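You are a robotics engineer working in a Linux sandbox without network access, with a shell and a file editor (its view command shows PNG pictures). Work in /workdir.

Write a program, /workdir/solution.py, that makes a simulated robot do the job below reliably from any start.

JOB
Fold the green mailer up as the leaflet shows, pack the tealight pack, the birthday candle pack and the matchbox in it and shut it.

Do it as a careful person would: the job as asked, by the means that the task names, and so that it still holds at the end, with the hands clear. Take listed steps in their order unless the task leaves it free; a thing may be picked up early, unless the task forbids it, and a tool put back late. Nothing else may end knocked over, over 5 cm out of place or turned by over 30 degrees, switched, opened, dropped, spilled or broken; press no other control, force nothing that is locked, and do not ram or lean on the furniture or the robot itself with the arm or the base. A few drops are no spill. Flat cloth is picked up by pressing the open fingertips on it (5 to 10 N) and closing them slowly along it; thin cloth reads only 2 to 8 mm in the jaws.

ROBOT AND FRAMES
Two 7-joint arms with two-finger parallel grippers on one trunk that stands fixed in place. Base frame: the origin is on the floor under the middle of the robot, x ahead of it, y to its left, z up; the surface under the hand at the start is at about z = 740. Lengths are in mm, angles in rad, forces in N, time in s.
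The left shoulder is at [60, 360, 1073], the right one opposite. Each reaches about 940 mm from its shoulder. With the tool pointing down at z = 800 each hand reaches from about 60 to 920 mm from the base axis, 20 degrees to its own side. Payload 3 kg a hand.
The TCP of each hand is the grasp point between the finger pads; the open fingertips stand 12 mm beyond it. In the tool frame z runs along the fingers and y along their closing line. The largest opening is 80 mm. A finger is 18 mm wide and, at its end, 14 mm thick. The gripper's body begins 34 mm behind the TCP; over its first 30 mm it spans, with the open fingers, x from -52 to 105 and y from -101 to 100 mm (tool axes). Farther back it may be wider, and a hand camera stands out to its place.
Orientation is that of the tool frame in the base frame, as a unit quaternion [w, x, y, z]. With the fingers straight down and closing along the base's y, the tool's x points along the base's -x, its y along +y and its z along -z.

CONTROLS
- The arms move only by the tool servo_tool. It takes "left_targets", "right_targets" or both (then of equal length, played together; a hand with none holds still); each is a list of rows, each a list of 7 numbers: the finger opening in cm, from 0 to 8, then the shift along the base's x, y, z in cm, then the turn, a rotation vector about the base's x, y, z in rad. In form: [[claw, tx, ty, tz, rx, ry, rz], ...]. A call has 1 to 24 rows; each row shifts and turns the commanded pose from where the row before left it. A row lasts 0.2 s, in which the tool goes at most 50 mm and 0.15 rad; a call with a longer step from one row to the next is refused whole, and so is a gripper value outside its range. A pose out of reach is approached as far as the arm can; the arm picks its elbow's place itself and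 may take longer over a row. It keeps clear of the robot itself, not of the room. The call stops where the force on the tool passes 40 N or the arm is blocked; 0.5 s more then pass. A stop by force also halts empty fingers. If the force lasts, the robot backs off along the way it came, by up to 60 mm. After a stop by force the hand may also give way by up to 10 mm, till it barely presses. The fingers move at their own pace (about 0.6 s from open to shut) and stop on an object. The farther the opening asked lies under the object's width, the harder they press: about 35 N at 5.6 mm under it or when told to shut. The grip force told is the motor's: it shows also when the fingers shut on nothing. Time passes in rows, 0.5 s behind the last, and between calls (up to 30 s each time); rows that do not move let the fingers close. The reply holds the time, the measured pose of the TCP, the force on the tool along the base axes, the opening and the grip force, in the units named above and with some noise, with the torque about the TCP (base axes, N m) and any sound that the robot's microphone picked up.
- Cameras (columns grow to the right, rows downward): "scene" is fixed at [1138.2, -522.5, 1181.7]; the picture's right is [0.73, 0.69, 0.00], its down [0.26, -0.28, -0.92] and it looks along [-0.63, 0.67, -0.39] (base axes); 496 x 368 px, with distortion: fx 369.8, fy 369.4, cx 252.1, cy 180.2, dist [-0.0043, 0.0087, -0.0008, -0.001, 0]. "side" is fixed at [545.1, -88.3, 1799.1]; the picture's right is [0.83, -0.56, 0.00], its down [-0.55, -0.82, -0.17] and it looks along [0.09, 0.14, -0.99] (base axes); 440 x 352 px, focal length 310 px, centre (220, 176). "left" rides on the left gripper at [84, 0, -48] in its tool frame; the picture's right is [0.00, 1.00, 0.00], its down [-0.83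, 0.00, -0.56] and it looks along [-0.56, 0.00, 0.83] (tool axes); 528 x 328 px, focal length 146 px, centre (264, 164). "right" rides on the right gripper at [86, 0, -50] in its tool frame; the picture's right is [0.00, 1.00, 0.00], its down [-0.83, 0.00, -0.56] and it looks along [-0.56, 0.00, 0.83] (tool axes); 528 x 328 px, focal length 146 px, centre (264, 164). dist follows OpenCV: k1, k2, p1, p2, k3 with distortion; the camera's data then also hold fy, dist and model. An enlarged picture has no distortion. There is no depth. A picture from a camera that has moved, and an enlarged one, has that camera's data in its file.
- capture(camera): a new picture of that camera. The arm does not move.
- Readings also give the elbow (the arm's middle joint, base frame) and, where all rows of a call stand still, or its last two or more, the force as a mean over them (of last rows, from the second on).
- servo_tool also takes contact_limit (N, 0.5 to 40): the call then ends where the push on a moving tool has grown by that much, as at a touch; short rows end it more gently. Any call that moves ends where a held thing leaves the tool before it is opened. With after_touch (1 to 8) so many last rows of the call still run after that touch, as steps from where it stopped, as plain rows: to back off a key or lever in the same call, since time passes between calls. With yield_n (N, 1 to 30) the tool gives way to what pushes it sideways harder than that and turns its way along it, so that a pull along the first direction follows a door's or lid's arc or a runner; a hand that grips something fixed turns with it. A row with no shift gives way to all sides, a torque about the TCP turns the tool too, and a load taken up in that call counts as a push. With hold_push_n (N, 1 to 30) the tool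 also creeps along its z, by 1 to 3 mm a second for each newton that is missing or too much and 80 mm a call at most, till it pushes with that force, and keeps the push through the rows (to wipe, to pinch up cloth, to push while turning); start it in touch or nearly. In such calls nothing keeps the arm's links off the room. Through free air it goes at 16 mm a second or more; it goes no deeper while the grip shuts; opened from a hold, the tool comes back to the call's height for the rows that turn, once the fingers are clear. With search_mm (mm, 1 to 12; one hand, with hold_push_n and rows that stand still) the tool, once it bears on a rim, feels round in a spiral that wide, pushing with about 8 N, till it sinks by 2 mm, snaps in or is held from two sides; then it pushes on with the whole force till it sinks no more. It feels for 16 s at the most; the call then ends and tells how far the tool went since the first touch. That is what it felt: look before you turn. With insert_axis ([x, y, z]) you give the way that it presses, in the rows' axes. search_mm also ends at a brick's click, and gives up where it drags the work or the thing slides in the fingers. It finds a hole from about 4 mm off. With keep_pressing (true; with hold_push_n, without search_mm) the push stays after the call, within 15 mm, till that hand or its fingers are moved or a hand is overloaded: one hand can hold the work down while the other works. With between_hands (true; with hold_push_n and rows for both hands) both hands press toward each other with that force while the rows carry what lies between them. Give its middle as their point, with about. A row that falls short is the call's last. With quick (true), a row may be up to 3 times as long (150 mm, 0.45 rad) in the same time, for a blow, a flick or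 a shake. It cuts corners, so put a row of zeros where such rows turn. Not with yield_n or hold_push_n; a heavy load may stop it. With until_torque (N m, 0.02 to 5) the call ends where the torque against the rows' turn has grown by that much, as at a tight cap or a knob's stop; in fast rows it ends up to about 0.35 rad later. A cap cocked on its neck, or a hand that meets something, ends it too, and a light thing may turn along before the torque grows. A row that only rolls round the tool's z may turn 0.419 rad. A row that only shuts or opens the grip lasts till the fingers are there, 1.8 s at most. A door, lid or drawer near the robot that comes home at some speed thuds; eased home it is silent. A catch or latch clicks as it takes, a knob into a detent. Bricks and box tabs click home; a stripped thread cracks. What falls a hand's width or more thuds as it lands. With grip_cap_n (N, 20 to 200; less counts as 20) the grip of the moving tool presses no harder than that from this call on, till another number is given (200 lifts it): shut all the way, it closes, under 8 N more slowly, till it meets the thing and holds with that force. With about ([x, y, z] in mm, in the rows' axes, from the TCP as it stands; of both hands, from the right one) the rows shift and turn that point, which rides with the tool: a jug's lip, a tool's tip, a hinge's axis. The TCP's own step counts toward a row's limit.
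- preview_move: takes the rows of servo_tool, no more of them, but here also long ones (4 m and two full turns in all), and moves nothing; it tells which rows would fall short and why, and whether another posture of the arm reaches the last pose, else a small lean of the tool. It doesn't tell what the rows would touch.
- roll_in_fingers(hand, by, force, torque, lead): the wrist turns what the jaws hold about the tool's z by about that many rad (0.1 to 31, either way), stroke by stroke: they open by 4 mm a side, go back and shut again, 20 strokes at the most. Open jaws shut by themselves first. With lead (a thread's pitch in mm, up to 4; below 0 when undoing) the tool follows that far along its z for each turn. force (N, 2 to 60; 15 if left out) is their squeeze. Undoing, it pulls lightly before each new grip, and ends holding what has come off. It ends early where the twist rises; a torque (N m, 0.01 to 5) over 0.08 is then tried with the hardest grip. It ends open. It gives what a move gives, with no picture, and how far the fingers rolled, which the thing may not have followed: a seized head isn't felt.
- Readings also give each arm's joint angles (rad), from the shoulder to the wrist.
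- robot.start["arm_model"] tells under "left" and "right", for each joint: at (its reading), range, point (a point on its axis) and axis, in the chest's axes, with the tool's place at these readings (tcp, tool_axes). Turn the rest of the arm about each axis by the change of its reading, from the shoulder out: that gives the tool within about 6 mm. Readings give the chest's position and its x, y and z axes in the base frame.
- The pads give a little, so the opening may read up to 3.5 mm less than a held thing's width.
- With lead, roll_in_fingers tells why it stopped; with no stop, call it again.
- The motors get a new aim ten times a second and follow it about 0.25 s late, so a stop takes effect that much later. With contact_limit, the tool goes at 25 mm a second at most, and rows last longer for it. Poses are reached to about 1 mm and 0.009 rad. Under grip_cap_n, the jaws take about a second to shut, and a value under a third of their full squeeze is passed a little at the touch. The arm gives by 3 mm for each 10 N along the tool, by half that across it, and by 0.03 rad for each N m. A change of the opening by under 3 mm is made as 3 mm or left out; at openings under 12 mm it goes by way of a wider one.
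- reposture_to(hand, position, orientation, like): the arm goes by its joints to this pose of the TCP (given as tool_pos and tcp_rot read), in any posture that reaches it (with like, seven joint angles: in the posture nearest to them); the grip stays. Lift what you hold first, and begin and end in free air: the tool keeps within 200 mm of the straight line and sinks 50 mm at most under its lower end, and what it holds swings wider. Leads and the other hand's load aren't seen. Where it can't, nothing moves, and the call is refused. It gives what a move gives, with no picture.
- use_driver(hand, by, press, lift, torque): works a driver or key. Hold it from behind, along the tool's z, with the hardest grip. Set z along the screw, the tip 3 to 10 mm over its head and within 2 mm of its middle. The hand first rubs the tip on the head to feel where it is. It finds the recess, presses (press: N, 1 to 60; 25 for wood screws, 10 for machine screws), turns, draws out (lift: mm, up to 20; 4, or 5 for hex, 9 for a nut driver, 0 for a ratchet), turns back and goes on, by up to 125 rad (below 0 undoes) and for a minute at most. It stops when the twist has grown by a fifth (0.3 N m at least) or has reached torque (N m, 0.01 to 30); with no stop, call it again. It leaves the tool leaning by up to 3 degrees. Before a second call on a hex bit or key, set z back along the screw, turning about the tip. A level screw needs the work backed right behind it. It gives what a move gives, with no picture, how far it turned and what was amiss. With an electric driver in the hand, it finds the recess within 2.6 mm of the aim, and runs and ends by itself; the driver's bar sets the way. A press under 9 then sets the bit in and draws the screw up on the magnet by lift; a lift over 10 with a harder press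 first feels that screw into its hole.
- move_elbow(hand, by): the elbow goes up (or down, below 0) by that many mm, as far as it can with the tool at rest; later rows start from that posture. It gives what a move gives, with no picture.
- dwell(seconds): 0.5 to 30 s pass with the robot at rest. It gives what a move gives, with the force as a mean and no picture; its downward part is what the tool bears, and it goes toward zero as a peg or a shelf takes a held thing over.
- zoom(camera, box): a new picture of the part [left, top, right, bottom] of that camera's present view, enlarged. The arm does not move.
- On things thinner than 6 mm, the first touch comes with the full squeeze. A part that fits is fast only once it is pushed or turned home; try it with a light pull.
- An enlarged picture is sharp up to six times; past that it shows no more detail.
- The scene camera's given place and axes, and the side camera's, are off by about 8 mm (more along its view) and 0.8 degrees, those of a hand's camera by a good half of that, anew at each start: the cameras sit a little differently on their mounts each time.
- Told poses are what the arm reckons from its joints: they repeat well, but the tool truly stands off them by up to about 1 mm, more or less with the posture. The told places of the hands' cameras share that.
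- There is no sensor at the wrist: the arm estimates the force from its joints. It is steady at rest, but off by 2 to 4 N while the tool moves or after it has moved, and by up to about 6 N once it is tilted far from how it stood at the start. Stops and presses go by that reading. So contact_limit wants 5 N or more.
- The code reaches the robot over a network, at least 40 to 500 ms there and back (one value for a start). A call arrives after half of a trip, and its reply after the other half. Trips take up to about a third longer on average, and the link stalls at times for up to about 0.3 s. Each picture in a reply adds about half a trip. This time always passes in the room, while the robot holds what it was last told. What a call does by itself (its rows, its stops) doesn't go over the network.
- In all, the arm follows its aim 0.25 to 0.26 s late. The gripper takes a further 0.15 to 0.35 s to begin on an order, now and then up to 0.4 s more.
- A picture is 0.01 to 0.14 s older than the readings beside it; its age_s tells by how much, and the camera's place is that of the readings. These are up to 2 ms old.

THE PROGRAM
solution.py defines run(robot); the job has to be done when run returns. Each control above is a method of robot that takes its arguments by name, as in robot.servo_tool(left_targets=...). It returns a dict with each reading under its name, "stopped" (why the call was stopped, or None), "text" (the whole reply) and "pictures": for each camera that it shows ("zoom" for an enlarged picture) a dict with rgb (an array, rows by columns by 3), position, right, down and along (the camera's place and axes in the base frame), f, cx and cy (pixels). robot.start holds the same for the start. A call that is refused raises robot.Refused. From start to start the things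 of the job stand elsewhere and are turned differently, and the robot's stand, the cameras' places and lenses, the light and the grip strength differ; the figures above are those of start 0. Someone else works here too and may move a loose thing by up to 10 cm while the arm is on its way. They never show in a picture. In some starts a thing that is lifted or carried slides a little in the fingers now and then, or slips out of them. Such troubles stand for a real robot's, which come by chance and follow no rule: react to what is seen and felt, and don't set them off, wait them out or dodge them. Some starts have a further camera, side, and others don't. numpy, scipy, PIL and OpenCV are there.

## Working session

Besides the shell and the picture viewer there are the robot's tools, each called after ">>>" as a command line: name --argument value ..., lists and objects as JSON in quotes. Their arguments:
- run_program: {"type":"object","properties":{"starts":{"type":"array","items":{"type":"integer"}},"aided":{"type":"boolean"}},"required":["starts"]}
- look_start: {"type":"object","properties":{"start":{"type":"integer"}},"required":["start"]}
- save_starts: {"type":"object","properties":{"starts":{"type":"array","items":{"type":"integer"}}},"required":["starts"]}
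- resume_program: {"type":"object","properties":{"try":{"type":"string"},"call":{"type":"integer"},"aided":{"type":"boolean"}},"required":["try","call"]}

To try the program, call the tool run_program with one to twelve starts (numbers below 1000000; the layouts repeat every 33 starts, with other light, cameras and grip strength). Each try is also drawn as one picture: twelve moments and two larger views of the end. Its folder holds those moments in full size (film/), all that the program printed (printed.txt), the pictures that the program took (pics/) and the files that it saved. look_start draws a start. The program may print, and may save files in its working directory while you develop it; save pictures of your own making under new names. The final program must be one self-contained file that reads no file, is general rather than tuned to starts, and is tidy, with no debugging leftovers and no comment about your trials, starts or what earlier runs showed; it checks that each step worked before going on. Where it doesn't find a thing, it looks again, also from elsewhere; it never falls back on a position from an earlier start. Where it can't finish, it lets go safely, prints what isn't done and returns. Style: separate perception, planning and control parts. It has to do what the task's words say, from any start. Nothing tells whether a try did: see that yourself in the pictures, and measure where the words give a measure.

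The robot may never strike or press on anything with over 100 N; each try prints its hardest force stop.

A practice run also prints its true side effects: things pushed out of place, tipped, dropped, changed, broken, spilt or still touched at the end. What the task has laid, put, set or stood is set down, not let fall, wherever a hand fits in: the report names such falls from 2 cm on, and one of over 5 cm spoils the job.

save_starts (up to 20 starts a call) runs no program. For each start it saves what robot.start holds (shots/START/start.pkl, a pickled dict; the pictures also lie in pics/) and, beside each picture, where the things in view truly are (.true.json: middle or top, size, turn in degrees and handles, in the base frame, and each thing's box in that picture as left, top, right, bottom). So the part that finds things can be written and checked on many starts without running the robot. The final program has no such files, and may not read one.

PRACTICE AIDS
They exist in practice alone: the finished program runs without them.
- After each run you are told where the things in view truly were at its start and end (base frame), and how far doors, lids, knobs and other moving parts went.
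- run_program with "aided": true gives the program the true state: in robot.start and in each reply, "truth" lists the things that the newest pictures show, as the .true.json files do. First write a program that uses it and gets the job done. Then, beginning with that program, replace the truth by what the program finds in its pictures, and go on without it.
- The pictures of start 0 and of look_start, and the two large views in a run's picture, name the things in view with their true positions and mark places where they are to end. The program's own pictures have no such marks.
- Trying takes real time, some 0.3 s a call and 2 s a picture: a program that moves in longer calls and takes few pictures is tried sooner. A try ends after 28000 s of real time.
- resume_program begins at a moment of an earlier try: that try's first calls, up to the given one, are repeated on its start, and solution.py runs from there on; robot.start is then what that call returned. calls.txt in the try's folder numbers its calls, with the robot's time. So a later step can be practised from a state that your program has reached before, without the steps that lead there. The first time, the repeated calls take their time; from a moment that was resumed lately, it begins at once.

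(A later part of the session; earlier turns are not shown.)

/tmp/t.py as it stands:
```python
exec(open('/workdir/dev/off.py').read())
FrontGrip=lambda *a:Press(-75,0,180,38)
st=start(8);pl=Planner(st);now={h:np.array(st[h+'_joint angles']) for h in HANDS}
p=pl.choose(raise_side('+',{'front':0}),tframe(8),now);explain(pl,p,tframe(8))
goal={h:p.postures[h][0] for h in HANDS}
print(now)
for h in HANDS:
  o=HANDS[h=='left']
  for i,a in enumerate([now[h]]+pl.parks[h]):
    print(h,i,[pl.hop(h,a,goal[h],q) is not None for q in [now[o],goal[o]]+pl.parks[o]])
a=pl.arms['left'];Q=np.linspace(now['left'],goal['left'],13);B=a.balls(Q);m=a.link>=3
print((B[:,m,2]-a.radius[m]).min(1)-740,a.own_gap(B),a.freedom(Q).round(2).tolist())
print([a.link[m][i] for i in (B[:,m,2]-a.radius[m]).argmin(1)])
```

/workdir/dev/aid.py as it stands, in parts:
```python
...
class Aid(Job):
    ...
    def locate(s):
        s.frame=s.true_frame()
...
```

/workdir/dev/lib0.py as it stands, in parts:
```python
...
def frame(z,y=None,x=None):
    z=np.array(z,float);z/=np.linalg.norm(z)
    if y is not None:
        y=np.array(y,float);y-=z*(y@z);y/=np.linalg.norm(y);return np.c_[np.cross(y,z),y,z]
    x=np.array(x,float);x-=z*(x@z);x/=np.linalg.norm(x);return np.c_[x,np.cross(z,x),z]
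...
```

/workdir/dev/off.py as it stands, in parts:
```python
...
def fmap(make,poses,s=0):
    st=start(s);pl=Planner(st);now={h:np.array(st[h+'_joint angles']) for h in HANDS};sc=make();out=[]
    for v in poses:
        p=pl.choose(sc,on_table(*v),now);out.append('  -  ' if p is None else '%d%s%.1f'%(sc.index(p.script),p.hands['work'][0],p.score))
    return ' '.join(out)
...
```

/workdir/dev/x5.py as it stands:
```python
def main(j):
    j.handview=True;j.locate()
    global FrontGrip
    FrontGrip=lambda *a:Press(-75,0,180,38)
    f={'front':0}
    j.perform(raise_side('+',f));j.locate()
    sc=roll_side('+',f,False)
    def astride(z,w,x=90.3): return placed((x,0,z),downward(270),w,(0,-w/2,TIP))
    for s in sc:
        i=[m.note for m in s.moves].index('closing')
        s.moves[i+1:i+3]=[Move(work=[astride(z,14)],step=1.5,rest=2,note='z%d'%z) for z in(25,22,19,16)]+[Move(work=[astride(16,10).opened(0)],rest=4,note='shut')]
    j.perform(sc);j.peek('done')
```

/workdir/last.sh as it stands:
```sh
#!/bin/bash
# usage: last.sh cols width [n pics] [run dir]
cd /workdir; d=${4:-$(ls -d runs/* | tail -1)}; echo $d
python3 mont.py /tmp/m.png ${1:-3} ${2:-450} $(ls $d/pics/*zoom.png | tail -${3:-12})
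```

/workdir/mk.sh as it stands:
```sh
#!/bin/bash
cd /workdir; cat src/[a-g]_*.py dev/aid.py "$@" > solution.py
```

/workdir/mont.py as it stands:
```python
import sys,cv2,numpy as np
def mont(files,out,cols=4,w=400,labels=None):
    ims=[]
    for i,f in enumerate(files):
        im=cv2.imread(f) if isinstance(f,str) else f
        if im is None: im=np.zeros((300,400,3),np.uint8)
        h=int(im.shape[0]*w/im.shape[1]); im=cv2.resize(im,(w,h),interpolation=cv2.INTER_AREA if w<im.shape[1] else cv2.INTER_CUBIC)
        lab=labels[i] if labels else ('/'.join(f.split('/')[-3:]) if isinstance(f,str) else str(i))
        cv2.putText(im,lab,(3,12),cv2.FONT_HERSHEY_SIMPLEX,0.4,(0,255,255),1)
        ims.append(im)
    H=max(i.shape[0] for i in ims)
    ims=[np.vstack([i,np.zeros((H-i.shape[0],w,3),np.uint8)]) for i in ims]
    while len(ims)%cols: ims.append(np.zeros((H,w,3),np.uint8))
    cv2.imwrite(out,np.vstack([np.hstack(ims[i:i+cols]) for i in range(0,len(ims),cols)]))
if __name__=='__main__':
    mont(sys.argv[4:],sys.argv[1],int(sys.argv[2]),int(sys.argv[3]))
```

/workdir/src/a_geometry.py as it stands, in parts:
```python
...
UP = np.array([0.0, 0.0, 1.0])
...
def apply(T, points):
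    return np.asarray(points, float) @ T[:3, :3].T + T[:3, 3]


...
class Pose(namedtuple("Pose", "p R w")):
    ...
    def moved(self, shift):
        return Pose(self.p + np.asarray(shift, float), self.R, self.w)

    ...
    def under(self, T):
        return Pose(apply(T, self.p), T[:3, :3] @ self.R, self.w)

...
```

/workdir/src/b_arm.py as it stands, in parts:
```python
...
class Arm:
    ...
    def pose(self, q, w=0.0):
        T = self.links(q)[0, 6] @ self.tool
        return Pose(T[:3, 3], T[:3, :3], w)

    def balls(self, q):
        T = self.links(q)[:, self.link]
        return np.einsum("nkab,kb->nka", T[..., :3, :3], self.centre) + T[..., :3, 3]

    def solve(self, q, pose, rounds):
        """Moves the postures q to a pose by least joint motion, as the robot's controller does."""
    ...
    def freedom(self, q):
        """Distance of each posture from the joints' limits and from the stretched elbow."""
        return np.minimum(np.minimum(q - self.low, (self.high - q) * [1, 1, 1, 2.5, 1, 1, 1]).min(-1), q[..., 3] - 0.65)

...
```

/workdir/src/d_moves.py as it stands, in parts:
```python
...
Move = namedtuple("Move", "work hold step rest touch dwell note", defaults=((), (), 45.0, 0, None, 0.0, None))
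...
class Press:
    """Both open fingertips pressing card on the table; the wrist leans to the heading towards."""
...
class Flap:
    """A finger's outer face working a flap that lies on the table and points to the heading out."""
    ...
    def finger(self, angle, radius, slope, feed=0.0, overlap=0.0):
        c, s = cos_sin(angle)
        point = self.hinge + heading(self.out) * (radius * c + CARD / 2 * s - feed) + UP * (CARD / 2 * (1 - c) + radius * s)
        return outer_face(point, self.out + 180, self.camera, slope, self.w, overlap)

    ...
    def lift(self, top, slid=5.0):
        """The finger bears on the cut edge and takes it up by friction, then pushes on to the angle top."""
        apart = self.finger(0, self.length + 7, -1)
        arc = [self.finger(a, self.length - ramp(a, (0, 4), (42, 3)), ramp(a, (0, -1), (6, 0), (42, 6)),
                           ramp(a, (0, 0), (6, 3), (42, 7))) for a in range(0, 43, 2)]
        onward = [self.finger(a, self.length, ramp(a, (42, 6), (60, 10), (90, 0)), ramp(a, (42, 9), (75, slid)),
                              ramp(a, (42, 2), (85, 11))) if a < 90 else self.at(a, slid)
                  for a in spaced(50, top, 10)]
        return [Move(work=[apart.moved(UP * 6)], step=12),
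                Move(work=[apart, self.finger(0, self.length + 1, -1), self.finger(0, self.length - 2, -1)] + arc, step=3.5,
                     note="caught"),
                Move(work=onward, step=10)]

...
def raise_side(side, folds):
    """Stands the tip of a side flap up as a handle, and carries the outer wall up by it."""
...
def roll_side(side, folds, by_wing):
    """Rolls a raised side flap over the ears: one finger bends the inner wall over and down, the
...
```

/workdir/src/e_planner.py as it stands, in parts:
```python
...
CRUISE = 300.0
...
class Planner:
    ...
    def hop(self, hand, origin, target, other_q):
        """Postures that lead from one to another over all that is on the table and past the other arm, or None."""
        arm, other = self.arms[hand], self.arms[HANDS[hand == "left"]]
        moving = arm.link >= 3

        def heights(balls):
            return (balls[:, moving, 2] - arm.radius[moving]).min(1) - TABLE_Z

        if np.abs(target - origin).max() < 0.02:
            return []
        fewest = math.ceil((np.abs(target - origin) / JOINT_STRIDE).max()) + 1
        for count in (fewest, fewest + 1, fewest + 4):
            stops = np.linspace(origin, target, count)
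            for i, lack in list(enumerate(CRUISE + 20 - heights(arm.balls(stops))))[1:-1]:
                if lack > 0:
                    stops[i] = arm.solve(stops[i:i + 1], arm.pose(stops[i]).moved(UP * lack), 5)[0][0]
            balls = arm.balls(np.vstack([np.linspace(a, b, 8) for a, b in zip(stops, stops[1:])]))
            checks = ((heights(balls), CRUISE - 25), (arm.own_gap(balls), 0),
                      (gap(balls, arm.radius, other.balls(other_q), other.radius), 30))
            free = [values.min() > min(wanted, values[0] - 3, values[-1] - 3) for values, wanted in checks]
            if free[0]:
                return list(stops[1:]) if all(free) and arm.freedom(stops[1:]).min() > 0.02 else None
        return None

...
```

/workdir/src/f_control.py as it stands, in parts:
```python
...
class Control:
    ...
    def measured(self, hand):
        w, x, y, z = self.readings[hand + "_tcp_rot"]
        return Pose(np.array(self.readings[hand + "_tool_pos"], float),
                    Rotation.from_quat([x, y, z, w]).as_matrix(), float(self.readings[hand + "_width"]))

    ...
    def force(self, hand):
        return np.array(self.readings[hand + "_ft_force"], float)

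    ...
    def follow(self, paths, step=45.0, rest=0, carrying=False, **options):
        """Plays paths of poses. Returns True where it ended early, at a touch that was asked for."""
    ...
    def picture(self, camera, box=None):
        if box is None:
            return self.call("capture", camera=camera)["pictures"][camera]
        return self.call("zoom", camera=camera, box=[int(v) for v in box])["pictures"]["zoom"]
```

View /tmp/m.png

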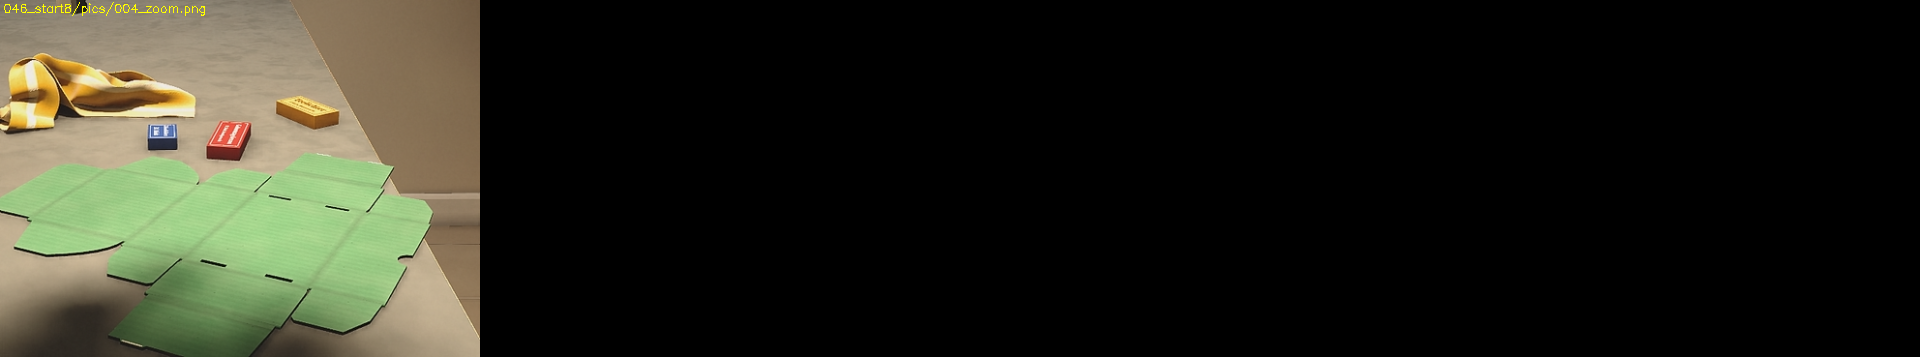

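```bash
cd /workdir && cat >> /tmp/t.py <<'E'
stops=np.linspace(now['left'],goal['left'],5);H=lambda b:(b[:,m,2]-a.radius[m]).min(1)-740
for i,lack in list(enumerate(320-H(a.balls(stops))))[1:-1]: stops[i]=a.solve(stops[i:i+1],a.pose(stops[i]).moved(UP*lack),5)[0][0]
print(stops.round(2).tolist(),a.freedom(stops).round(2).tolist(),a.low,a.high,[a.pose(q).p for q in stops])
E
python3 /tmp/t.py | tail -1
```

```text
[[0.06, -0.06, 0.04, 2.34, 0.0, 0.86, 0.1], [-0.51, -0.2, 0.6, 2.24, 0.22, 1.18, 0.45], [-0.49, -0.25, 0.6, 2.3, 0.46, 1.23, 0.84], [-2.09, 0.39, 2.32, 2.43, 0.27, 0.92, 1.52], [-1.97, 0.52, 2.19, 2.61, 0.3, 0.5, 1.87]] [1.43, 1.53, 1.24, 0.55, 0.21] [-2.9 -1.7 -2.9  0.1 -2.9 -0.6 -3.6] [2.9 1.7 2.9 3.  2.9 3.1 2.1] [array([553.7, 309. , 997.8]), array([ 525.3,  285.3, 1065.2]), array([ 500.5,  244.8, 1066.5]), array([ 501.1,  209.4, 1067.2]), array([ 511.5,  208.2, 1047.4])]
```

```bash
cd /workdir && python3 - <<'E'
s=open('src/e_planner.py').read()
a=s.index('            for i, lack in list(enumerate(CRUISE + 20');b=s.index('            balls = arm.balls(np.vstack([np.linspace(a, b, 8)')
s=s[:a]+'''            for _ in range(4):
                stops[1:-1, 3] -= np.maximum(CRUISE + 20 - heights(arm.balls(stops))[1:-1], 0) / 450
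'''+s[b:]
open('src/e_planner.py','w').write(s)
E
python3 /tmp/t.py | sed -n 5,9p; ./mk.sh dev/x5.py
```

```text
left 0 [True, True, True, True, True]
left 1 [True, True, True, True, True]
left 2 [True, True, True, True, True]
left 3 [True, True, True, True, True]
right 0 [True, True, True, True, True]
```

>>> run_program --starts '[8]' --aided true

```text
start 8: the program ran to its end; ended at 23 s after 15 calls; force stops 1, the hardest at 40 N; side effects: parcel is still touched; picture: runs/047_start8/film.png
truly, at the start (base frame, mm): green mailer middle [536.0, 137.0, 741.0], turned -71.0 degrees; tealight pack middle [744.0, -168.0, 749.0], turned 167.0 degrees; green mailer inside top [540.0, 139.0, 743.0], turned -71.0 degrees; birthday candle pack middle [743.0, -15.0, 748.0], turned 124.0 degrees; matchbox middle [812.0, 34.0, 748.0], turned 137.0 degrees; green mailer left back ear middle [586.0, 272.0, 741.0], turned to 0.0 degrees (shut 90.0, open 0.0); green mailer left wall top middle [486.0, 286.0, 741.0], turned to 0.0 degrees (shut 90.0, open 0.0); green mailer left outer wall middle [498.0, 252.0, 741.0], turned to -0.0 degrees (shut 90.0, open 0.0); green mailer left inner wall middle [475.0, 319.0, 741.0], turned to 0.0 degrees (shut 90.0, open 0.0); green mailer left lid wing middle [676.0, 292.0, 741.0], turned to 0.0 degrees (shut 90.0, open 0.0); green mailer back wall middle [623.0, 167.0, 741.0], turned to -0.0 degrees (shut 90.0, open 0.0); green mailer right inner wall middle [598.0, -45.0, 741.0], turned to 0.0 degrees (shut 90.0, open 0.0); green mailer left front ear middle [415.0, 214.0, 741.0], turned to -0.0 degrees (shut 90.0, open 0.0); green mailer right wall top middle [587.0, -11.0, 741.0], turned to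 0.0 degrees (shut 90.0, open 0.0); green mailer lid middle [708.0, 196.0, 741.0], turned to -0.0 degrees (shut 90.0, open 0.0); green mailer right outer wall middle [575.0, 23.0, 741.0], turned to -0.0 degrees (shut 90.0, open 0.0)
truly, at the end (base frame, mm): green mailer middle [535.0, 146.0, 741.0], turned -71.0 degrees; tealight pack middle [744.0, -168.0, 749.0], turned 167.0 degrees; green mailer inside top [539.0, 147.0, 743.0], turned -71.0 degrees; birthday candle pack middle [743.0, -15.0, 748.0], turned 124.0 degrees; matchbox middle [812.0, 34.0, 748.0], turned 137.0 degrees; green mailer left outer wall middle [497.0, 261.0, 742.0], turned to 0.1 degrees (shut 90.0, open 0.0); green mailer left wall top middle [485.0, 295.0, 742.0], turned to -0.0 degrees (shut 90.0, open 0.0); green mailer right inner wall middle [596.0, -36.0, 742.0], turned to 0.4 degrees (shut 90.0, open 0.0); green mailer left front ear middle [414.0, 223.0, 742.0], turned to 0.1 degrees (shut 90.0, open 0.0); green mailer left back ear middle [585.0, 280.0, 742.0], turned to 0.1 degrees (shut 90.0, open 0.0); green mailer front wall middle [449.0, 117.0, 742.0], turned to 0.0 degrees (shut 90.0, open 0.0); green mailer back wall middle [622.0, 175.0, 742.0], turned to 0.0 degrees (shut 90.0, open 0.0); green mailer left inner wall middle [474.0, 328.0, 742.0], turned to 0.0 degrees (shut 90.0, open 0.0); green mailer right wall top middle [585.0, -3.0, 742.0], turned to 0.2 degrees (shut 90.0, open 0.0); green mailer right outer wall middle [574.0, 31.0, 742.0], turned to 0.0 degrees (shut 90.0, open 0.0); green mailer left lid wing middle [675.0, 300.0, 742.0], turned to 0.1 degrees (shut 90.0, open 0.0)
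truly, parts that move: green mailer left back ear turns from 90 (shut) to 0 (open) degrees: 0 at the start, 0 to 0.1 on the way, 0.1 at the end; green mailer left wall top turns from 90 (shut) to 0 (open) degrees: 0 at the start, 0 to 0 on the way, -0 at the end; green mailer left outer wall turns from 90 (shut) to 0 (open) degrees: -0 at the start, -0 to 0.1 on the way, 0.1 at the end; green mailer left inner wall turns from 90 (shut) to 0 (open) degrees: 0 at the start, 0 to 0 on the way, 0 at the end; green mailer left lid wing turns from 90 (shut) to 0 (open) degrees: 0 at the start, 0 to 0.1 on the way, 0.1 at the end; green mailer back wall turns from 90 (shut) to 0 (open) degrees: -0 at the start, -0 to -0 on the way, 0 at the end; green mailer right inner wall turns from 90 (shut) to 0 (open) degrees: 0 at the start, 0 to 0.4 on the way, 0.4 at the end; green mailer left front ear turns from 90 (shut) to 0 (open) degrees: -0 at the start, -0 to 0.1 on the way, 0.1 at the end
plan (0, {'work': 'right', 'hold': 'left'}, 0.66) 1.0s
STOP stopped in row 18 (left hand): the force on the tool passed its limit at 40 N (the readings are from
FAILURE a move was stopped: stopped in row 18 (left hand): the force on the tool passed its limit at 40 N (the readings are from after the stop); the commanded pose is now the measured one
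#15 failed |  | box [-8.7  1.6  1. ] 0 0 | l[-1.9 -2.3  2.6] r[ 1.4 -1.8  0.6] w 79.9 79.9
```

```bash
cd /workdir && ./last.sh 4 480 12
```

```text
runs/047_start8
```

View /tmp/m.png

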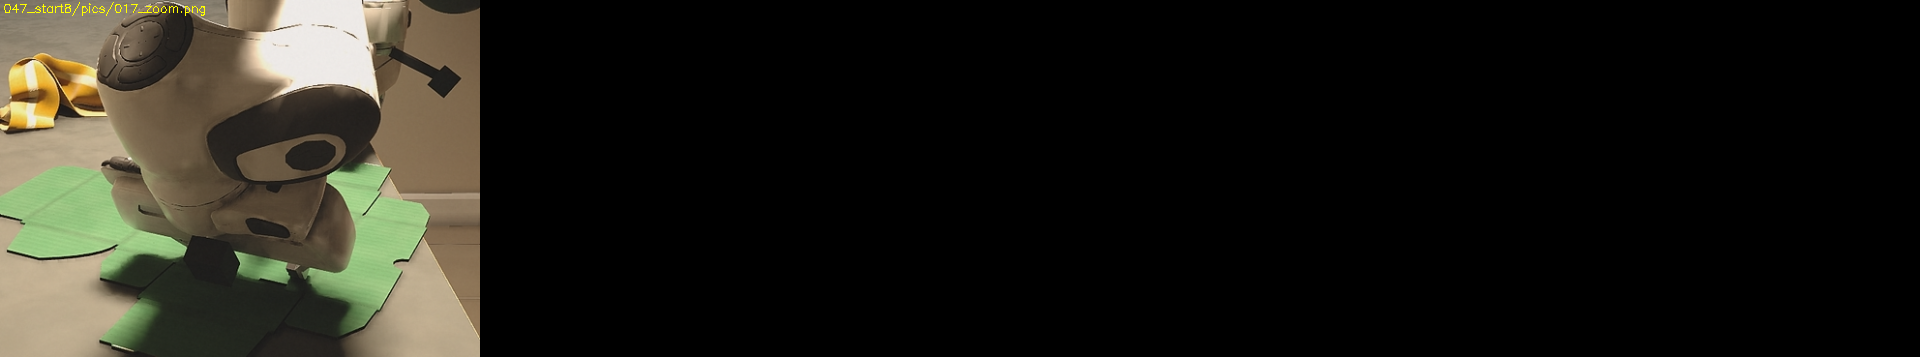

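```bash
cd /workdir && cat runs/047_start8/calls.txt; ls runs/047_start8/film; python3 mont.py /tmp/m.png 3 600 $(ls runs/047_start8/film/*.png | tail -3)
```

```text
1 0.2 s capture
2 0.6 s capture
3 3.6 s reposture_to
4 5.7 s reposture_to
5 7.9 s reposture_to
6 9.3 s reposture_to
7 10.7 s servo_tool
8 12.7 s servo_tool
9 13.8 s servo_tool
10 16.0 s servo_tool
11 17.2 s servo_tool
12 21.4 s servo_tool
13 21.7 s capture
14 22.1 s zoom
15 22.4 s capture
00_0s.png
01_0s.png
02_0s.png
03_6s.png
04_6s.png
05_13s.png
06_13s.png
07_21s.png
08_21s.png
09_22s.png
10_22s.png
11_23s.png
```

View /workdir/runs/047_start8/film.png

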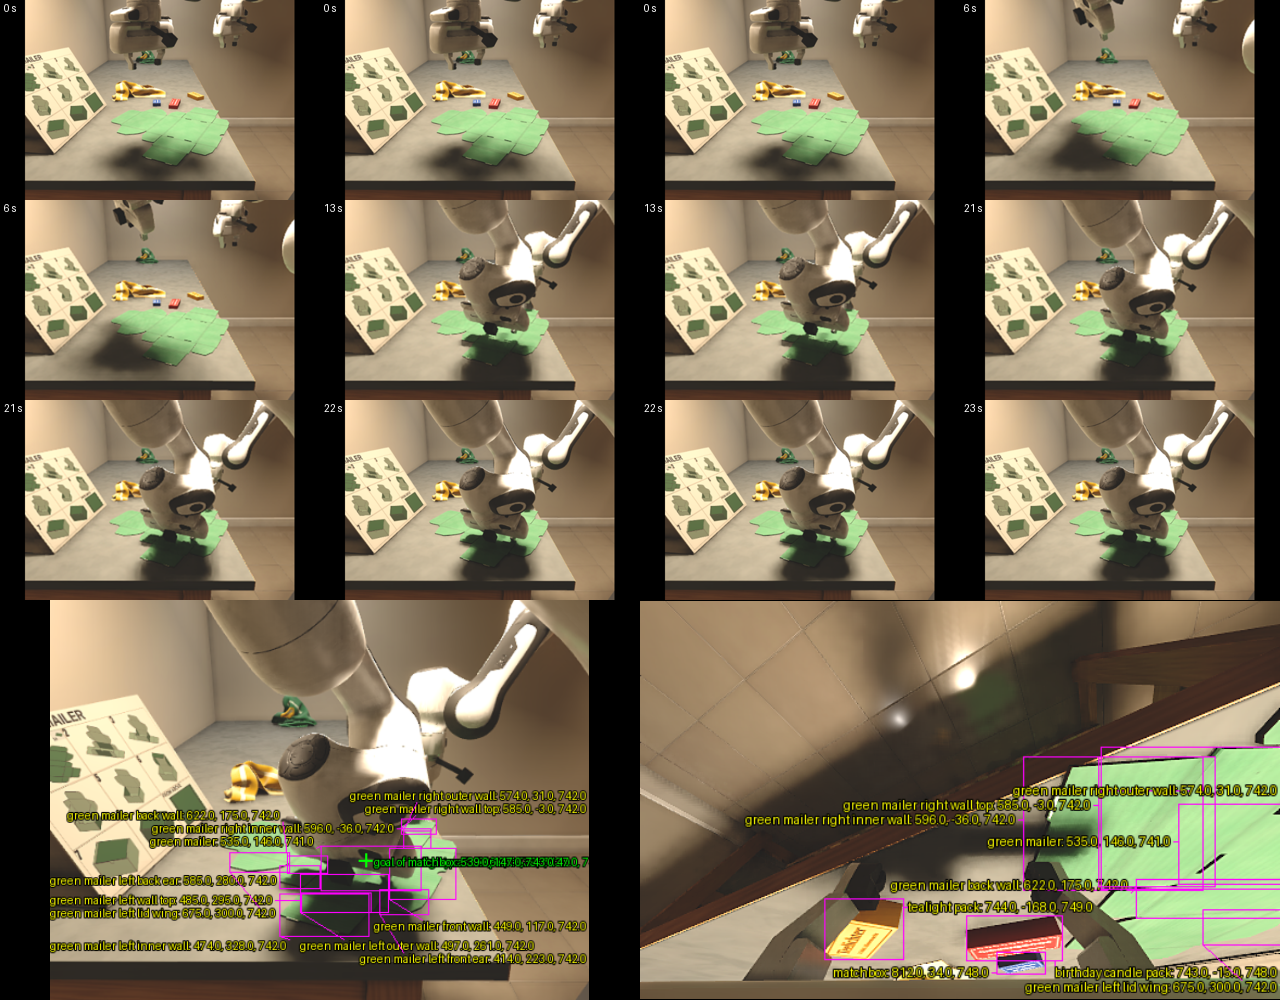

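```bash
cd /workdir && cat > dev/x6.py <<'E'
def main(j):
    j.locate();c=j.control;c.aim['left']=c.aim['left'].moved(-UP*0)
    flap=Flap(160,0,0,62,1);W=flap.lift(95)[1].work
    for i,P in enumerate(W[:15]):
        c.follow({'right':[P.under(j.frame)]},step=3.5)
        c.picture('right');print(i,apply(np.linalg.inv(j.frame),c.measured('right').p)-P.p,P.p,{k:j.tfolds.get(k) for k in('outer+','top+','inner+')},j.T['green mailer']['tilt'],j.frame[:3,:3].T@c.force('right'),j.frame[:3,:3].T@c.force('left'))
E
./mk.sh dev/x6.py
```

```text
(no output)
```

>>> resume_program --try "047_start8" --call 11 --aided true

```text
start 8: the program ran to its end; ended at 39 s after 32 calls; force stops 0; side effects: parcel is still touched; parcel right inner is still touched; picture: runs/048_start8/film.png
truly, at the start (base frame, mm): green mailer middle [536.0, 137.0, 741.0], turned -71.0 degrees; tealight pack middle [744.0, -168.0, 749.0], turned 167.0 degrees; green mailer inside top [540.0, 139.0, 743.0], turned -71.0 degrees; birthday candle pack middle [743.0, -15.0, 748.0], turned 124.0 degrees; matchbox middle [812.0, 34.0, 748.0], turned 137.0 degrees; green mailer left back ear middle [586.0, 272.0, 741.0], turned to 0.0 degrees (shut 90.0, open 0.0); green mailer left wall top middle [486.0, 286.0, 741.0], turned to 0.0 degrees (shut 90.0, open 0.0); green mailer left outer wall middle [498.0, 252.0, 741.0], turned to -0.0 degrees (shut 90.0, open 0.0); green mailer left inner wall middle [475.0, 319.0, 741.0], turned to 0.0 degrees (shut 90.0, open 0.0); green mailer left lid wing middle [676.0, 292.0, 741.0], turned to 0.0 degrees (shut 90.0, open 0.0); green mailer back wall middle [623.0, 167.0, 741.0], turned to -0.0 degrees (shut 90.0,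 open 0.0); green mailer right inner wall middle [598.0, -45.0, 741.0], turned to 0.0 degrees (shut 90.0, open 0.0); green mailer left front ear middle [415.0, 214.0, 741.0], turned to -0.0 degrees (shut 90.0, open 0.0); green mailer right wall top middle [587.0, -11.0, 741.0], turned to 0.0 degrees (shut 90.0, open 0.0); green mailer lid middle [708.0, 196.0, 741.0], turned to -0.0 degrees (shut 90.0, open 0.0); green mailer right outer wall middle [575.0, 23.0, 741.0], turned to -0.0 degrees (shut 90.0, open 0.0)
truly, at the end (base frame, mm): green mailer middle [536.0, 140.0, 741.0], turned -71.0 degrees; tealight pack middle [744.0, -168.0, 749.0], turned 167.0 degrees; green mailer inside top [540.0, 142.0, 743.0], turned -71.0 degrees; birthday candle pack middle [743.0, -15.0, 748.0], turned 124.0 degrees; matchbox middle [812.0, 34.0, 748.0], turned 137.0 degrees; green mailer left outer wall middle [497.0, 255.0, 741.0], turned to 0.0 degrees (shut 90.0, open 0.0); green mailer left wall top middle [486.0, 289.0, 741.0], turned to 0.0 degrees (shut 90.0, open 0.0); green mailer right inner wall middle [597.0, -40.0, 754.0], turned to 10.3 degrees (shut 90.0, open 0.0); green mailer left front ear middle [415.0, 217.0, 742.0], turned to 0.0 degrees (shut 90.0, open 0.0); green mailer left back ear middle [586.0, 275.0, 742.0], turned to 0.0 degrees (shut 90.0, open 0.0); green mailer left inner wall middle [475.0, 323.0, 742.0], turned to -0.0 degrees (shut 90.0, open 0.0); green mailer front wall middle [450.0, 111.0, 742.0], turned to 0.0 degrees (shut 90.0, open 0.0); green mailer right wall top middle [586.0, -8.0, 742.0], turned to 9.6 degrees (shut 90.0, open 0.0); green mailer back wall middle [623.0, 170.0, 741.0], turned to 0.0 degrees (shut 90.0,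 open 0.0); green mailer right outer wall middle [575.0, 26.0, 741.0], turned to -0.0 degrees (shut 90.0, open 0.0); green mailer left lid wing middle [676.0, 294.0, 742.0], turned to 0.0 degrees (shut 90.0, open 0.0)
truly, parts that move: green mailer left back ear turns from 90 (shut) to 0 (open) degrees: 0 at the start, 0 to 0 on the way, 0 at the end; green mailer left wall top turns from 90 (shut) to 0 (open) degrees: 0 at the start, 0 to 0 on the way, 0 at the end; green mailer left outer wall turns from 90 (shut) to 0 (open) degrees: -0 at the start, -0 to -0 on the way, 0 at the end; green mailer left inner wall turns from 90 (shut) to 0 (open) degrees: 0 at the start, 0 to 0 on the way, -0 at the end; green mailer left lid wing turns from 90 (shut) to 0 (open) degrees: 0 at the start, 0 to 0 on the way, 0 at the end; green mailer back wall turns from 90 (shut) to 0 (open) degrees: -0 at the start, -0 to -0 on the way, 0 at the end; green mailer right inner wall turns from 90 (shut) to 0 (open) degrees: 0 at the start, 0 to 10.3 on the way, 10.3 at the end; green mailer left front ear turns from 90 (shut) to 0 (open) degrees: -0 at the start, -0 to -0 on the way, 0 at the end
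0 [-0.9  0.1  0.8] [282.8  -0.   12.9] {'outer+': -0.0, 'top+': -0.0, 'inner+': -0.0} 0 [ 0.4 -1.2 -0.4] [ 0.5 -2.3 19.3]
1 [0.3 0.5 0.8] [276.8  -0.   12.9] {'outer+': -0.0, 'top+': -0.0, 'inner+': -0.0} 0 [ 5.9 -0.9  0. ] [ 0.1 -2.4 18.9]
2 [2.3 0.3 0.8] [273.8  -0.   12.9] {'outer+': -0.0, 'top+': 0.0, 'inner+': -0.0} 0 [11.8 -2.6  1.8] [-0.4 -2.2 19.3]
3 [4.  0.3 0.9] [271.8  -0.   12.9] {'outer+': -0.0, 'top+': 0.0, 'inner+': -0.0} 0 [12.6 -0.7 -0.3] [-0.3 -2.3 19.3]
4 [ 3.9  0.6 -0.1] [270.9  -0.   14.7] {'outer+': 0.4, 'top+': 0.0, 'inner+': 0.0} 0 [12.9 -1.2 -1.6] [-2.1 -2.2 18.9]
5 [ 4.3  0.1 -0.1] [270.   -0.   16.4] {'outer+': 0.9, 'top+': 0.5, 'inner+': 0.4} 0 [13.6 -2.5 -1.7] [-2.  -2.3 19.5]
6 [4.5 0.9 0.1] [269.   -0.   18.1] {'outer+': 0.6, 'top+': 1.8, 'inner+': 1.8} 0 [11.6 -2.6 -0.8] [-5.  -2.6 25.4]
7 [3.9 0.4 0.2] [268.7  -0.   19.8] {'outer+': 0.6, 'top+': 2.5, 'inner+': 2.4} 0 [ 9.1 -1.5 -1.2] [-4.9 -1.  18.9]
8 [3.7 0.6 0.3] [268.3  -0.   21.5] {'outer+': 0.5, 'top+': 3.8, 'inner+': 3.6} 0 [ 9.8 -2.4 -2. ] [-4.2 -1.3 18.9]
9 [4.3 0.7 1. ] [267.9  -0.   23.2] {'outer+': 0.2, 'top+': 5.3, 'inner+': 5.2} 0 [ 8.2 -1.9 -1.7] [-4.8 -0.7 19.1]
10 [4.2 0.4 0.7] [267.3  -0.   24.9] {'outer+': -0.0, 'top+': 6.2, 'inner+': 6.3} 0 [ 8.9 -0.5 -0.5] [-4.7 -0.9 19. ]
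11 [4.1 0.8 0.9] [266.7  -0.   26.6] {'outer+': -0.0, 'top+': 7.0, 'inner+': 7.2} 0 [ 9.2 -1.8 -0.3] [-4.5 -0.6 18.6]
12 [4.2 0.5 1. ] [266.1  -0.   28.2] {'outer+': -0.0, 'top+': 8.0, 'inner+': 8.3} 0 [ 9.3 -0.4 -0.2] [-4.3 -0.9 18.5]
13 [4.6 0.6 0.3] [265.4  -0.   29.9] {'outer+': -0.0, 'top+': 8.6, 'inner+': 9.0} 0 [10.  -1.3  0.4] [-4.9 -0.8 18.7]
14 [4.5 0.6 1.1] [264.5  -0.   31.5] {'outer+': -0.0, 'top+': 9.6, 'inner+': 10.3} 0 [10.7 -1.9  1. ] [-5.3 -0.5 19.2]
```

```bash
cd /workdir && python3 - <<'E'
s=open('src/d_moves.py').read()
s=s.replace('''                Move(work=[apart, self.finger(0, self.length + 1, -1), self.finger(0, self.length - 2, -1)] + arc, step=3.5,
                     note="caught"),
''','''                Move(work=[apart, self.finger(0, self.length + 1, -1), self.finger(0, self.length - 2, -1)], step=3.5),
                Move(work=arc[:5], step=1.0, rest=3), Move(work=arc[5:], step=3.5, note="caught"),
''')
open('src/d_moves.py','w').write(s)
E
./mk.sh dev/x5.py
```

```text
(no output)
```

>>> run_program --starts '[8]' --aided true

```text
start 8: the program ran to its end; ended at 40 s after 24 calls; force stops 1, the hardest at 42 N; side effects: parcel is still touched; parcel right inner is still touched; picture: runs/049_start8/film.png
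truly, at the start (base frame, mm): green mailer middle [536.0, 137.0, 741.0], turned -71.0 degrees; tealight pack middle [744.0, -168.0, 749.0], turned 167.0 degrees; green mailer inside top [540.0, 139.0, 743.0], turned -71.0 degrees; birthday candle pack middle [743.0, -15.0, 748.0], turned 124.0 degrees; matchbox middle [812.0, 34.0, 748.0], turned 137.0 degrees; green mailer left back ear middle [586.0, 272.0, 741.0], turned to 0.0 degrees (shut 90.0, open 0.0); green mailer left wall top middle [486.0, 286.0, 741.0], turned to 0.0 degrees (shut 90.0, open 0.0); green mailer left outer wall middle [498.0, 252.0, 741.0], turned to -0.0 degrees (shut 90.0, open 0.0); green mailer left inner wall middle [475.0, 319.0, 741.0], turned to 0.0 degrees (shut 90.0, open 0.0); green mailer left lid wing middle [676.0, 292.0, 741.0], turned to 0.0 degrees (shut 90.0, open 0.0); green mailer back wall middle [623.0, 167.0, 741.0], turned to -0.0 degrees (shut 90.0, open 0.0); green mailer right inner wall middle [598.0, -45.0, 741.0], turned to 0.0 degrees (shut 90.0, open 0.0); green mailer left front ear middle [415.0, 214.0, 741.0], turned to -0.0 degrees (shut 90.0, open 0.0); green mailer right wall top middle [587.0, -11.0, 741.0], turned to 0.0 degrees (shut 90.0, open 0.0); green mailer lid middle [708.0, 196.0, 741.0], turned to -0.0 degrees (shut 90.0, open 0.0); green mailer right outer wall middle [575.0, 23.0, 741.0], turned to -0.0 degrees (shut 90.0, open 0.0)
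truly, at the end (base frame, mm): green mailer middle [536.0, 137.0, 742.0], turned -71.0 degrees; tealight pack middle [744.0, -168.0, 749.0], turned 167.0 degrees; green mailer inside top [540.0, 138.0, 743.0], turned -71.0 degrees; birthday candle pack middle [743.0, -15.0, 748.0], turned 124.0 degrees; matchbox middle [812.0, 34.0, 748.0], turned 137.0 degrees; green mailer right inner wall middle [593.0, -28.0, 774.0], turned to 57.1 degrees (shut 90.0, open 0.0); green mailer left outer wall middle [497.0, 251.0, 742.0], turned to 0.0 degrees (shut 90.0, open 0.0); green mailer right wall top middle [588.0, -12.0, 745.0], turned to 4.2 degrees (shut 90.0, open 0.0); green mailer right outer wall middle [576.0, 22.0, 743.0], turned to 2.5 degrees (shut 90.0, open 0.0); green mailer left wall top middle [485.0, 285.0, 742.0], turned to -0.0 degrees (shut 90.0, open 0.0); green mailer left back ear middle [586.0, 271.0, 742.0], turned to 0.0 degrees (shut 90.0, open 0.0); green mailer left front ear middle [415.0, 213.0, 742.0], turned to 0.0 degrees (shut 90.0, open 0.0); green mailer left inner wall middle [474.0, 318.0, 742.0], turned to -0.0 degrees (shut 90.0, open 0.0); green mailer front wall middle [450.0, 107.0, 742.0], turned to 0.1 degrees (shut 90.0, open 0.0); green mailer back wall middle [623.0, 167.0, 741.0], turned to -0.0 degrees (shut 90.0, open 0.0); green mailer right front ear middle [487.0, 2.0, 742.0], turned to 0.0 degrees (shut 90.0, open 0.0)
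truly, parts that move: green mailer left back ear turns from 90 (shut) to 0 (open) degrees: 0 at the start, 0 to 0 on the way, 0 at the end; green mailer left wall top turns from 90 (shut) to 0 (open) degrees: 0 at the start, 0 to 0 on the way, -0 at the end; green mailer left outer wall turns from 90 (shut) to 0 (open) degrees: -0 at the start, -0 to -0 on the way, 0 at the end; green mailer left inner wall turns from 90 (shut) to 0 (open) degrees: 0 at the start, 0 to 0 on the way, -0 at the end; green mailer left lid wing turns from 90 (shut) to 0 (open) degrees: 0 at the start, 0 to 0 on the way, 0 at the end; green mailer back wall turns from 90 (shut) to 0 (open) degrees: -0 at the start, -0 to -0 on the way, -0 at the end; green mailer right inner wall turns from 90 (shut) to 0 (open) degrees: 0 at the start, 0 to 86.2 on the way, 57.1 at the end; green mailer left front ear turns from 90 (shut) to 0 (open) degrees: -0 at the start, -0 to -0 on the way, 0 at the end
plan (0, {'work': 'right', 'hold': 'left'}, 0.66) 0.8s
#17 caught | inner+=29 top+=13 | box [-1.8  0.3  1. ] 0 0 | l[-4.2 -2.  19.7] r[11.  -2.8  4.2] w 79.9 78.7
STOP stopped in row 1 (left hand): the force on the tool passed its limit at 42 N (the readings are from 
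FAILURE a move was stopped: stopped in row 1 (left hand): the force on the tool passed its limit at 42 N (the readings are from after the stop); the commanded pose is now the measured one
#24 failed | inner+=57 top+=4 outer+=2 | box [ 0.1 -0.4  2. ] 0 0 | l[ 1.8  0.6 -0.2] r[-0.1  0.1  0.7] w 79.9 2.8
```

```bash
cd /workdir && ./last.sh 4 480 12
```

```text
runs/049_start8
```

View /tmp/m.png

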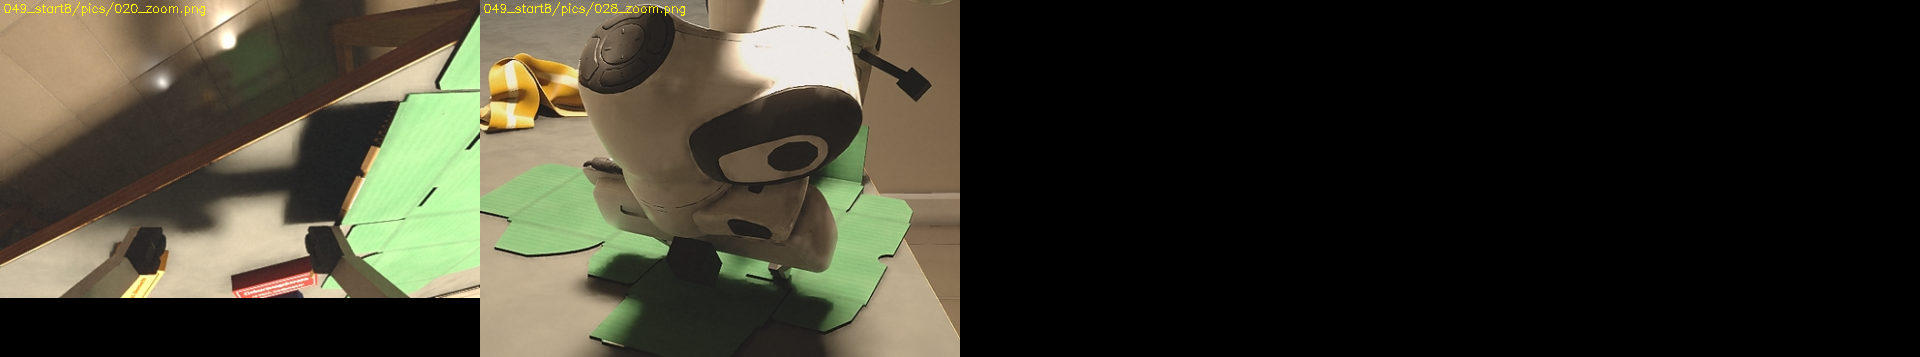

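```bash
cd /workdir && sed -i 's/Press(-75,0,180,38)/Press(-60,0,180,30,10)/' dev/x5.py && ./mk.sh dev/x5.py; tail -8 runs/049_start8/calls.txt
```

```text
17 28.2 s capture
18 30.5 s servo_tool
19 34.0 s servo_tool
20 35.4 s servo_tool
21 37.0 s servo_tool
22 38.7 s servo_tool
23 39.0 s zoom
24 39.4 s capture
```

>>> run_program --starts '[8]' --aided true

```text
start 8: the program ran to its end; ended at 3 s after 5 calls; force stops 0; side effects: none; picture: runs/050_start8/film.png
truly, at the start (base frame, mm): green mailer middle [536.0, 137.0, 741.0], turned -71.0 degrees; tealight pack middle [744.0, -168.0, 749.0], turned 167.0 degrees; green mailer inside top [540.0, 139.0, 743.0], turned -71.0 degrees; birthday candle pack middle [743.0, -15.0, 748.0], turned 124.0 degrees; matchbox middle [812.0, 34.0, 748.0], turned 137.0 degrees; green mailer left back ear middle [586.0, 272.0, 741.0], turned to 0.0 degrees (shut 90.0, open 0.0); green mailer left wall top middle [486.0, 286.0, 741.0], turned to 0.0 degrees (shut 90.0, open 0.0); green mailer left outer wall middle [498.0, 252.0, 741.0], turned to -0.0 degrees (shut 90.0, open 0.0); green mailer left inner wall middle [475.0, 319.0, 741.0], turned to 0.0 degrees (shut 90.0, open 0.0); green mailer left lid wing middle [676.0, 292.0, 741.0], turned to 0.0 degrees (shut 90.0, open 0.0); green mailer back wall middle [623.0, 167.0, 741.0], turned to -0.0 degrees (shut 90.0, open 0.0); green mailer right inner wall middle [598.0, -45.0, 741.0], turned to 0.0 degrees (shut 90.0, open 0.0); green mailer left front ear middle [415.0, 214.0, 741.0], turned to -0.0 degrees (shut 90.0, open 0.0); green mailer right wall top middle [587.0, -11.0, 741.0], turned to 0.0 degrees (shut 90.0, open 0.0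); green mailer lid middle [708.0, 196.0, 741.0], turned to -0.0 degrees (shut 90.0, open 0.0); green mailer right outer wall middle [575.0, 23.0, 741.0], turned to -0.0 degrees (shut 90.0, open 0.0)
truly, at the end (base frame, mm): green mailer middle [536.0, 137.0, 741.0], turned -71.0 degrees; tealight pack middle [744.0, -168.0, 749.0], turned 167.0 degrees; green mailer inside top [540.0, 139.0, 743.0], turned -71.0 degrees; birthday candle pack middle [743.0, -15.0, 748.0], turned 124.0 degrees; matchbox middle [812.0, 34.0, 748.0], turned 137.0 degrees; green mailer left back ear middle [586.0, 272.0, 741.0], turned to 0.0 degrees (shut 90.0, open 0.0); green mailer left wall top middle [486.0, 286.0, 741.0], turned to 0.0 degrees (shut 90.0, open 0.0); green mailer left outer wall middle [498.0, 252.0, 741.0], turned to -0.0 degrees (shut 90.0, open 0.0); green mailer left inner wall middle [475.0, 319.0, 741.0], turned to 0.0 degrees (shut 90.0, open 0.0); green mailer left lid wing middle [676.0, 292.0, 741.0], turned to 0.0 degrees (shut 90.0, open 0.0); green mailer back wall middle [623.0, 167.0, 741.0], turned to -0.0 degrees (shut 90.0, open 0.0); green mailer right inner wall middle [598.0, -45.0, 741.0], turned to 0.0 degrees (shut 90.0, open 0.0); green mailer left front ear middle [415.0, 214.0, 741.0], turned to -0.0 degrees (shut 90.0, open 0.0); green mailer right wall top middle [587.0, -11.0, 741.0], turned to 0.0 degrees (shut 90.0, open 0.0); green mailer lid middle [708.0, 196.0, 741.0], turned to -0.0 degrees (shut 90.0, open 0.0); green mailer right outer wall middle [575.0, 23.0, 741.0], turned to -0.0 degrees (shut 90.0, open 0.0)
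truly, parts that move: green mailer left back ear turns from 90 (shut) to 0 (open) degrees: 0 at the start, 0 to 0 on the way, 0 at the end; green mailer left wall top turns from 90 (shut) to 0 (open) degrees: 0 at the start, 0 to 0 on the way, 0 at the end; green mailer left outer wall turns from 90 (shut) to 0 (open) degrees: -0 at the start, -0 to -0 on the way, -0 at the end; green mailer left inner wall turns from 90 (shut) to 0 (open) degrees: 0 at the start, 0 to 0 on the way, 0 at the end; green mailer left lid wing turns from 90 (shut) to 0 (open) degrees: 0 at the start, 0 to 0 on the way, 0 at the end; green mailer back wall turns from 90 (shut) to 0 (open) degrees: -0 at the start, -0 to -0 on the way, -0 at the end; green mailer right inner wall turns from 90 (shut) to 0 (open) degrees: 0 at the start, 0 to 0 on the way, 0 at the end; green mailer left front ear turns from 90 (shut) to 0 (open) degrees: -0 at the start, -0 to -0 on the way, -0 at the end
plan None 0.6s
FAILURE the arms cannot reach
#5 failed |  | box [ 0.1 -0.4  1. ] 0 0 | l[0. 0. 0.] r[0. 0. 0.] w 79.9 79.9
```

```bash
cd /workdir && cat > /tmp/t.py <<'E'
exec(open('/workdir/dev/off.py').read())
for v in((-60,0,180,42),(-60,0,180,48),(-65,0,200,42),(-65,0,160,42),(-65,0,180,-35),(-65,0,200,-35)):
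    FrontGrip=lambda *a:Press(*v)
    print(v,fmap(lambda:raise_side('+',{'front':0})[:1],[(536,137,-71)],8),fmap(lambda:roll_side('+',{'front':0},False)[:1],[(536,137,-71)],8))
E
python3 /tmp/t.py
```

```text
(-60, 0, 180, 42) 0r0.8 0r1.0
(-60, 0, 180, 48) 0r1.0 0r1.0
(-65, 0, 200, 42) 0r0.6 0r1.0
(-65, 0, 160, 42) 0r0.6 0r1.0
(-65, 0, 180, -35)   -     -  
(-65, 0, 200, -35)   -     -  
```

```bash
cd /workdir && sed -i 's/Press(-60,0,180,30,10)/Press(-55,0,180,48,12)/' dev/x5.py && ./mk.sh dev/x5.py
```

```text
(no output)
```

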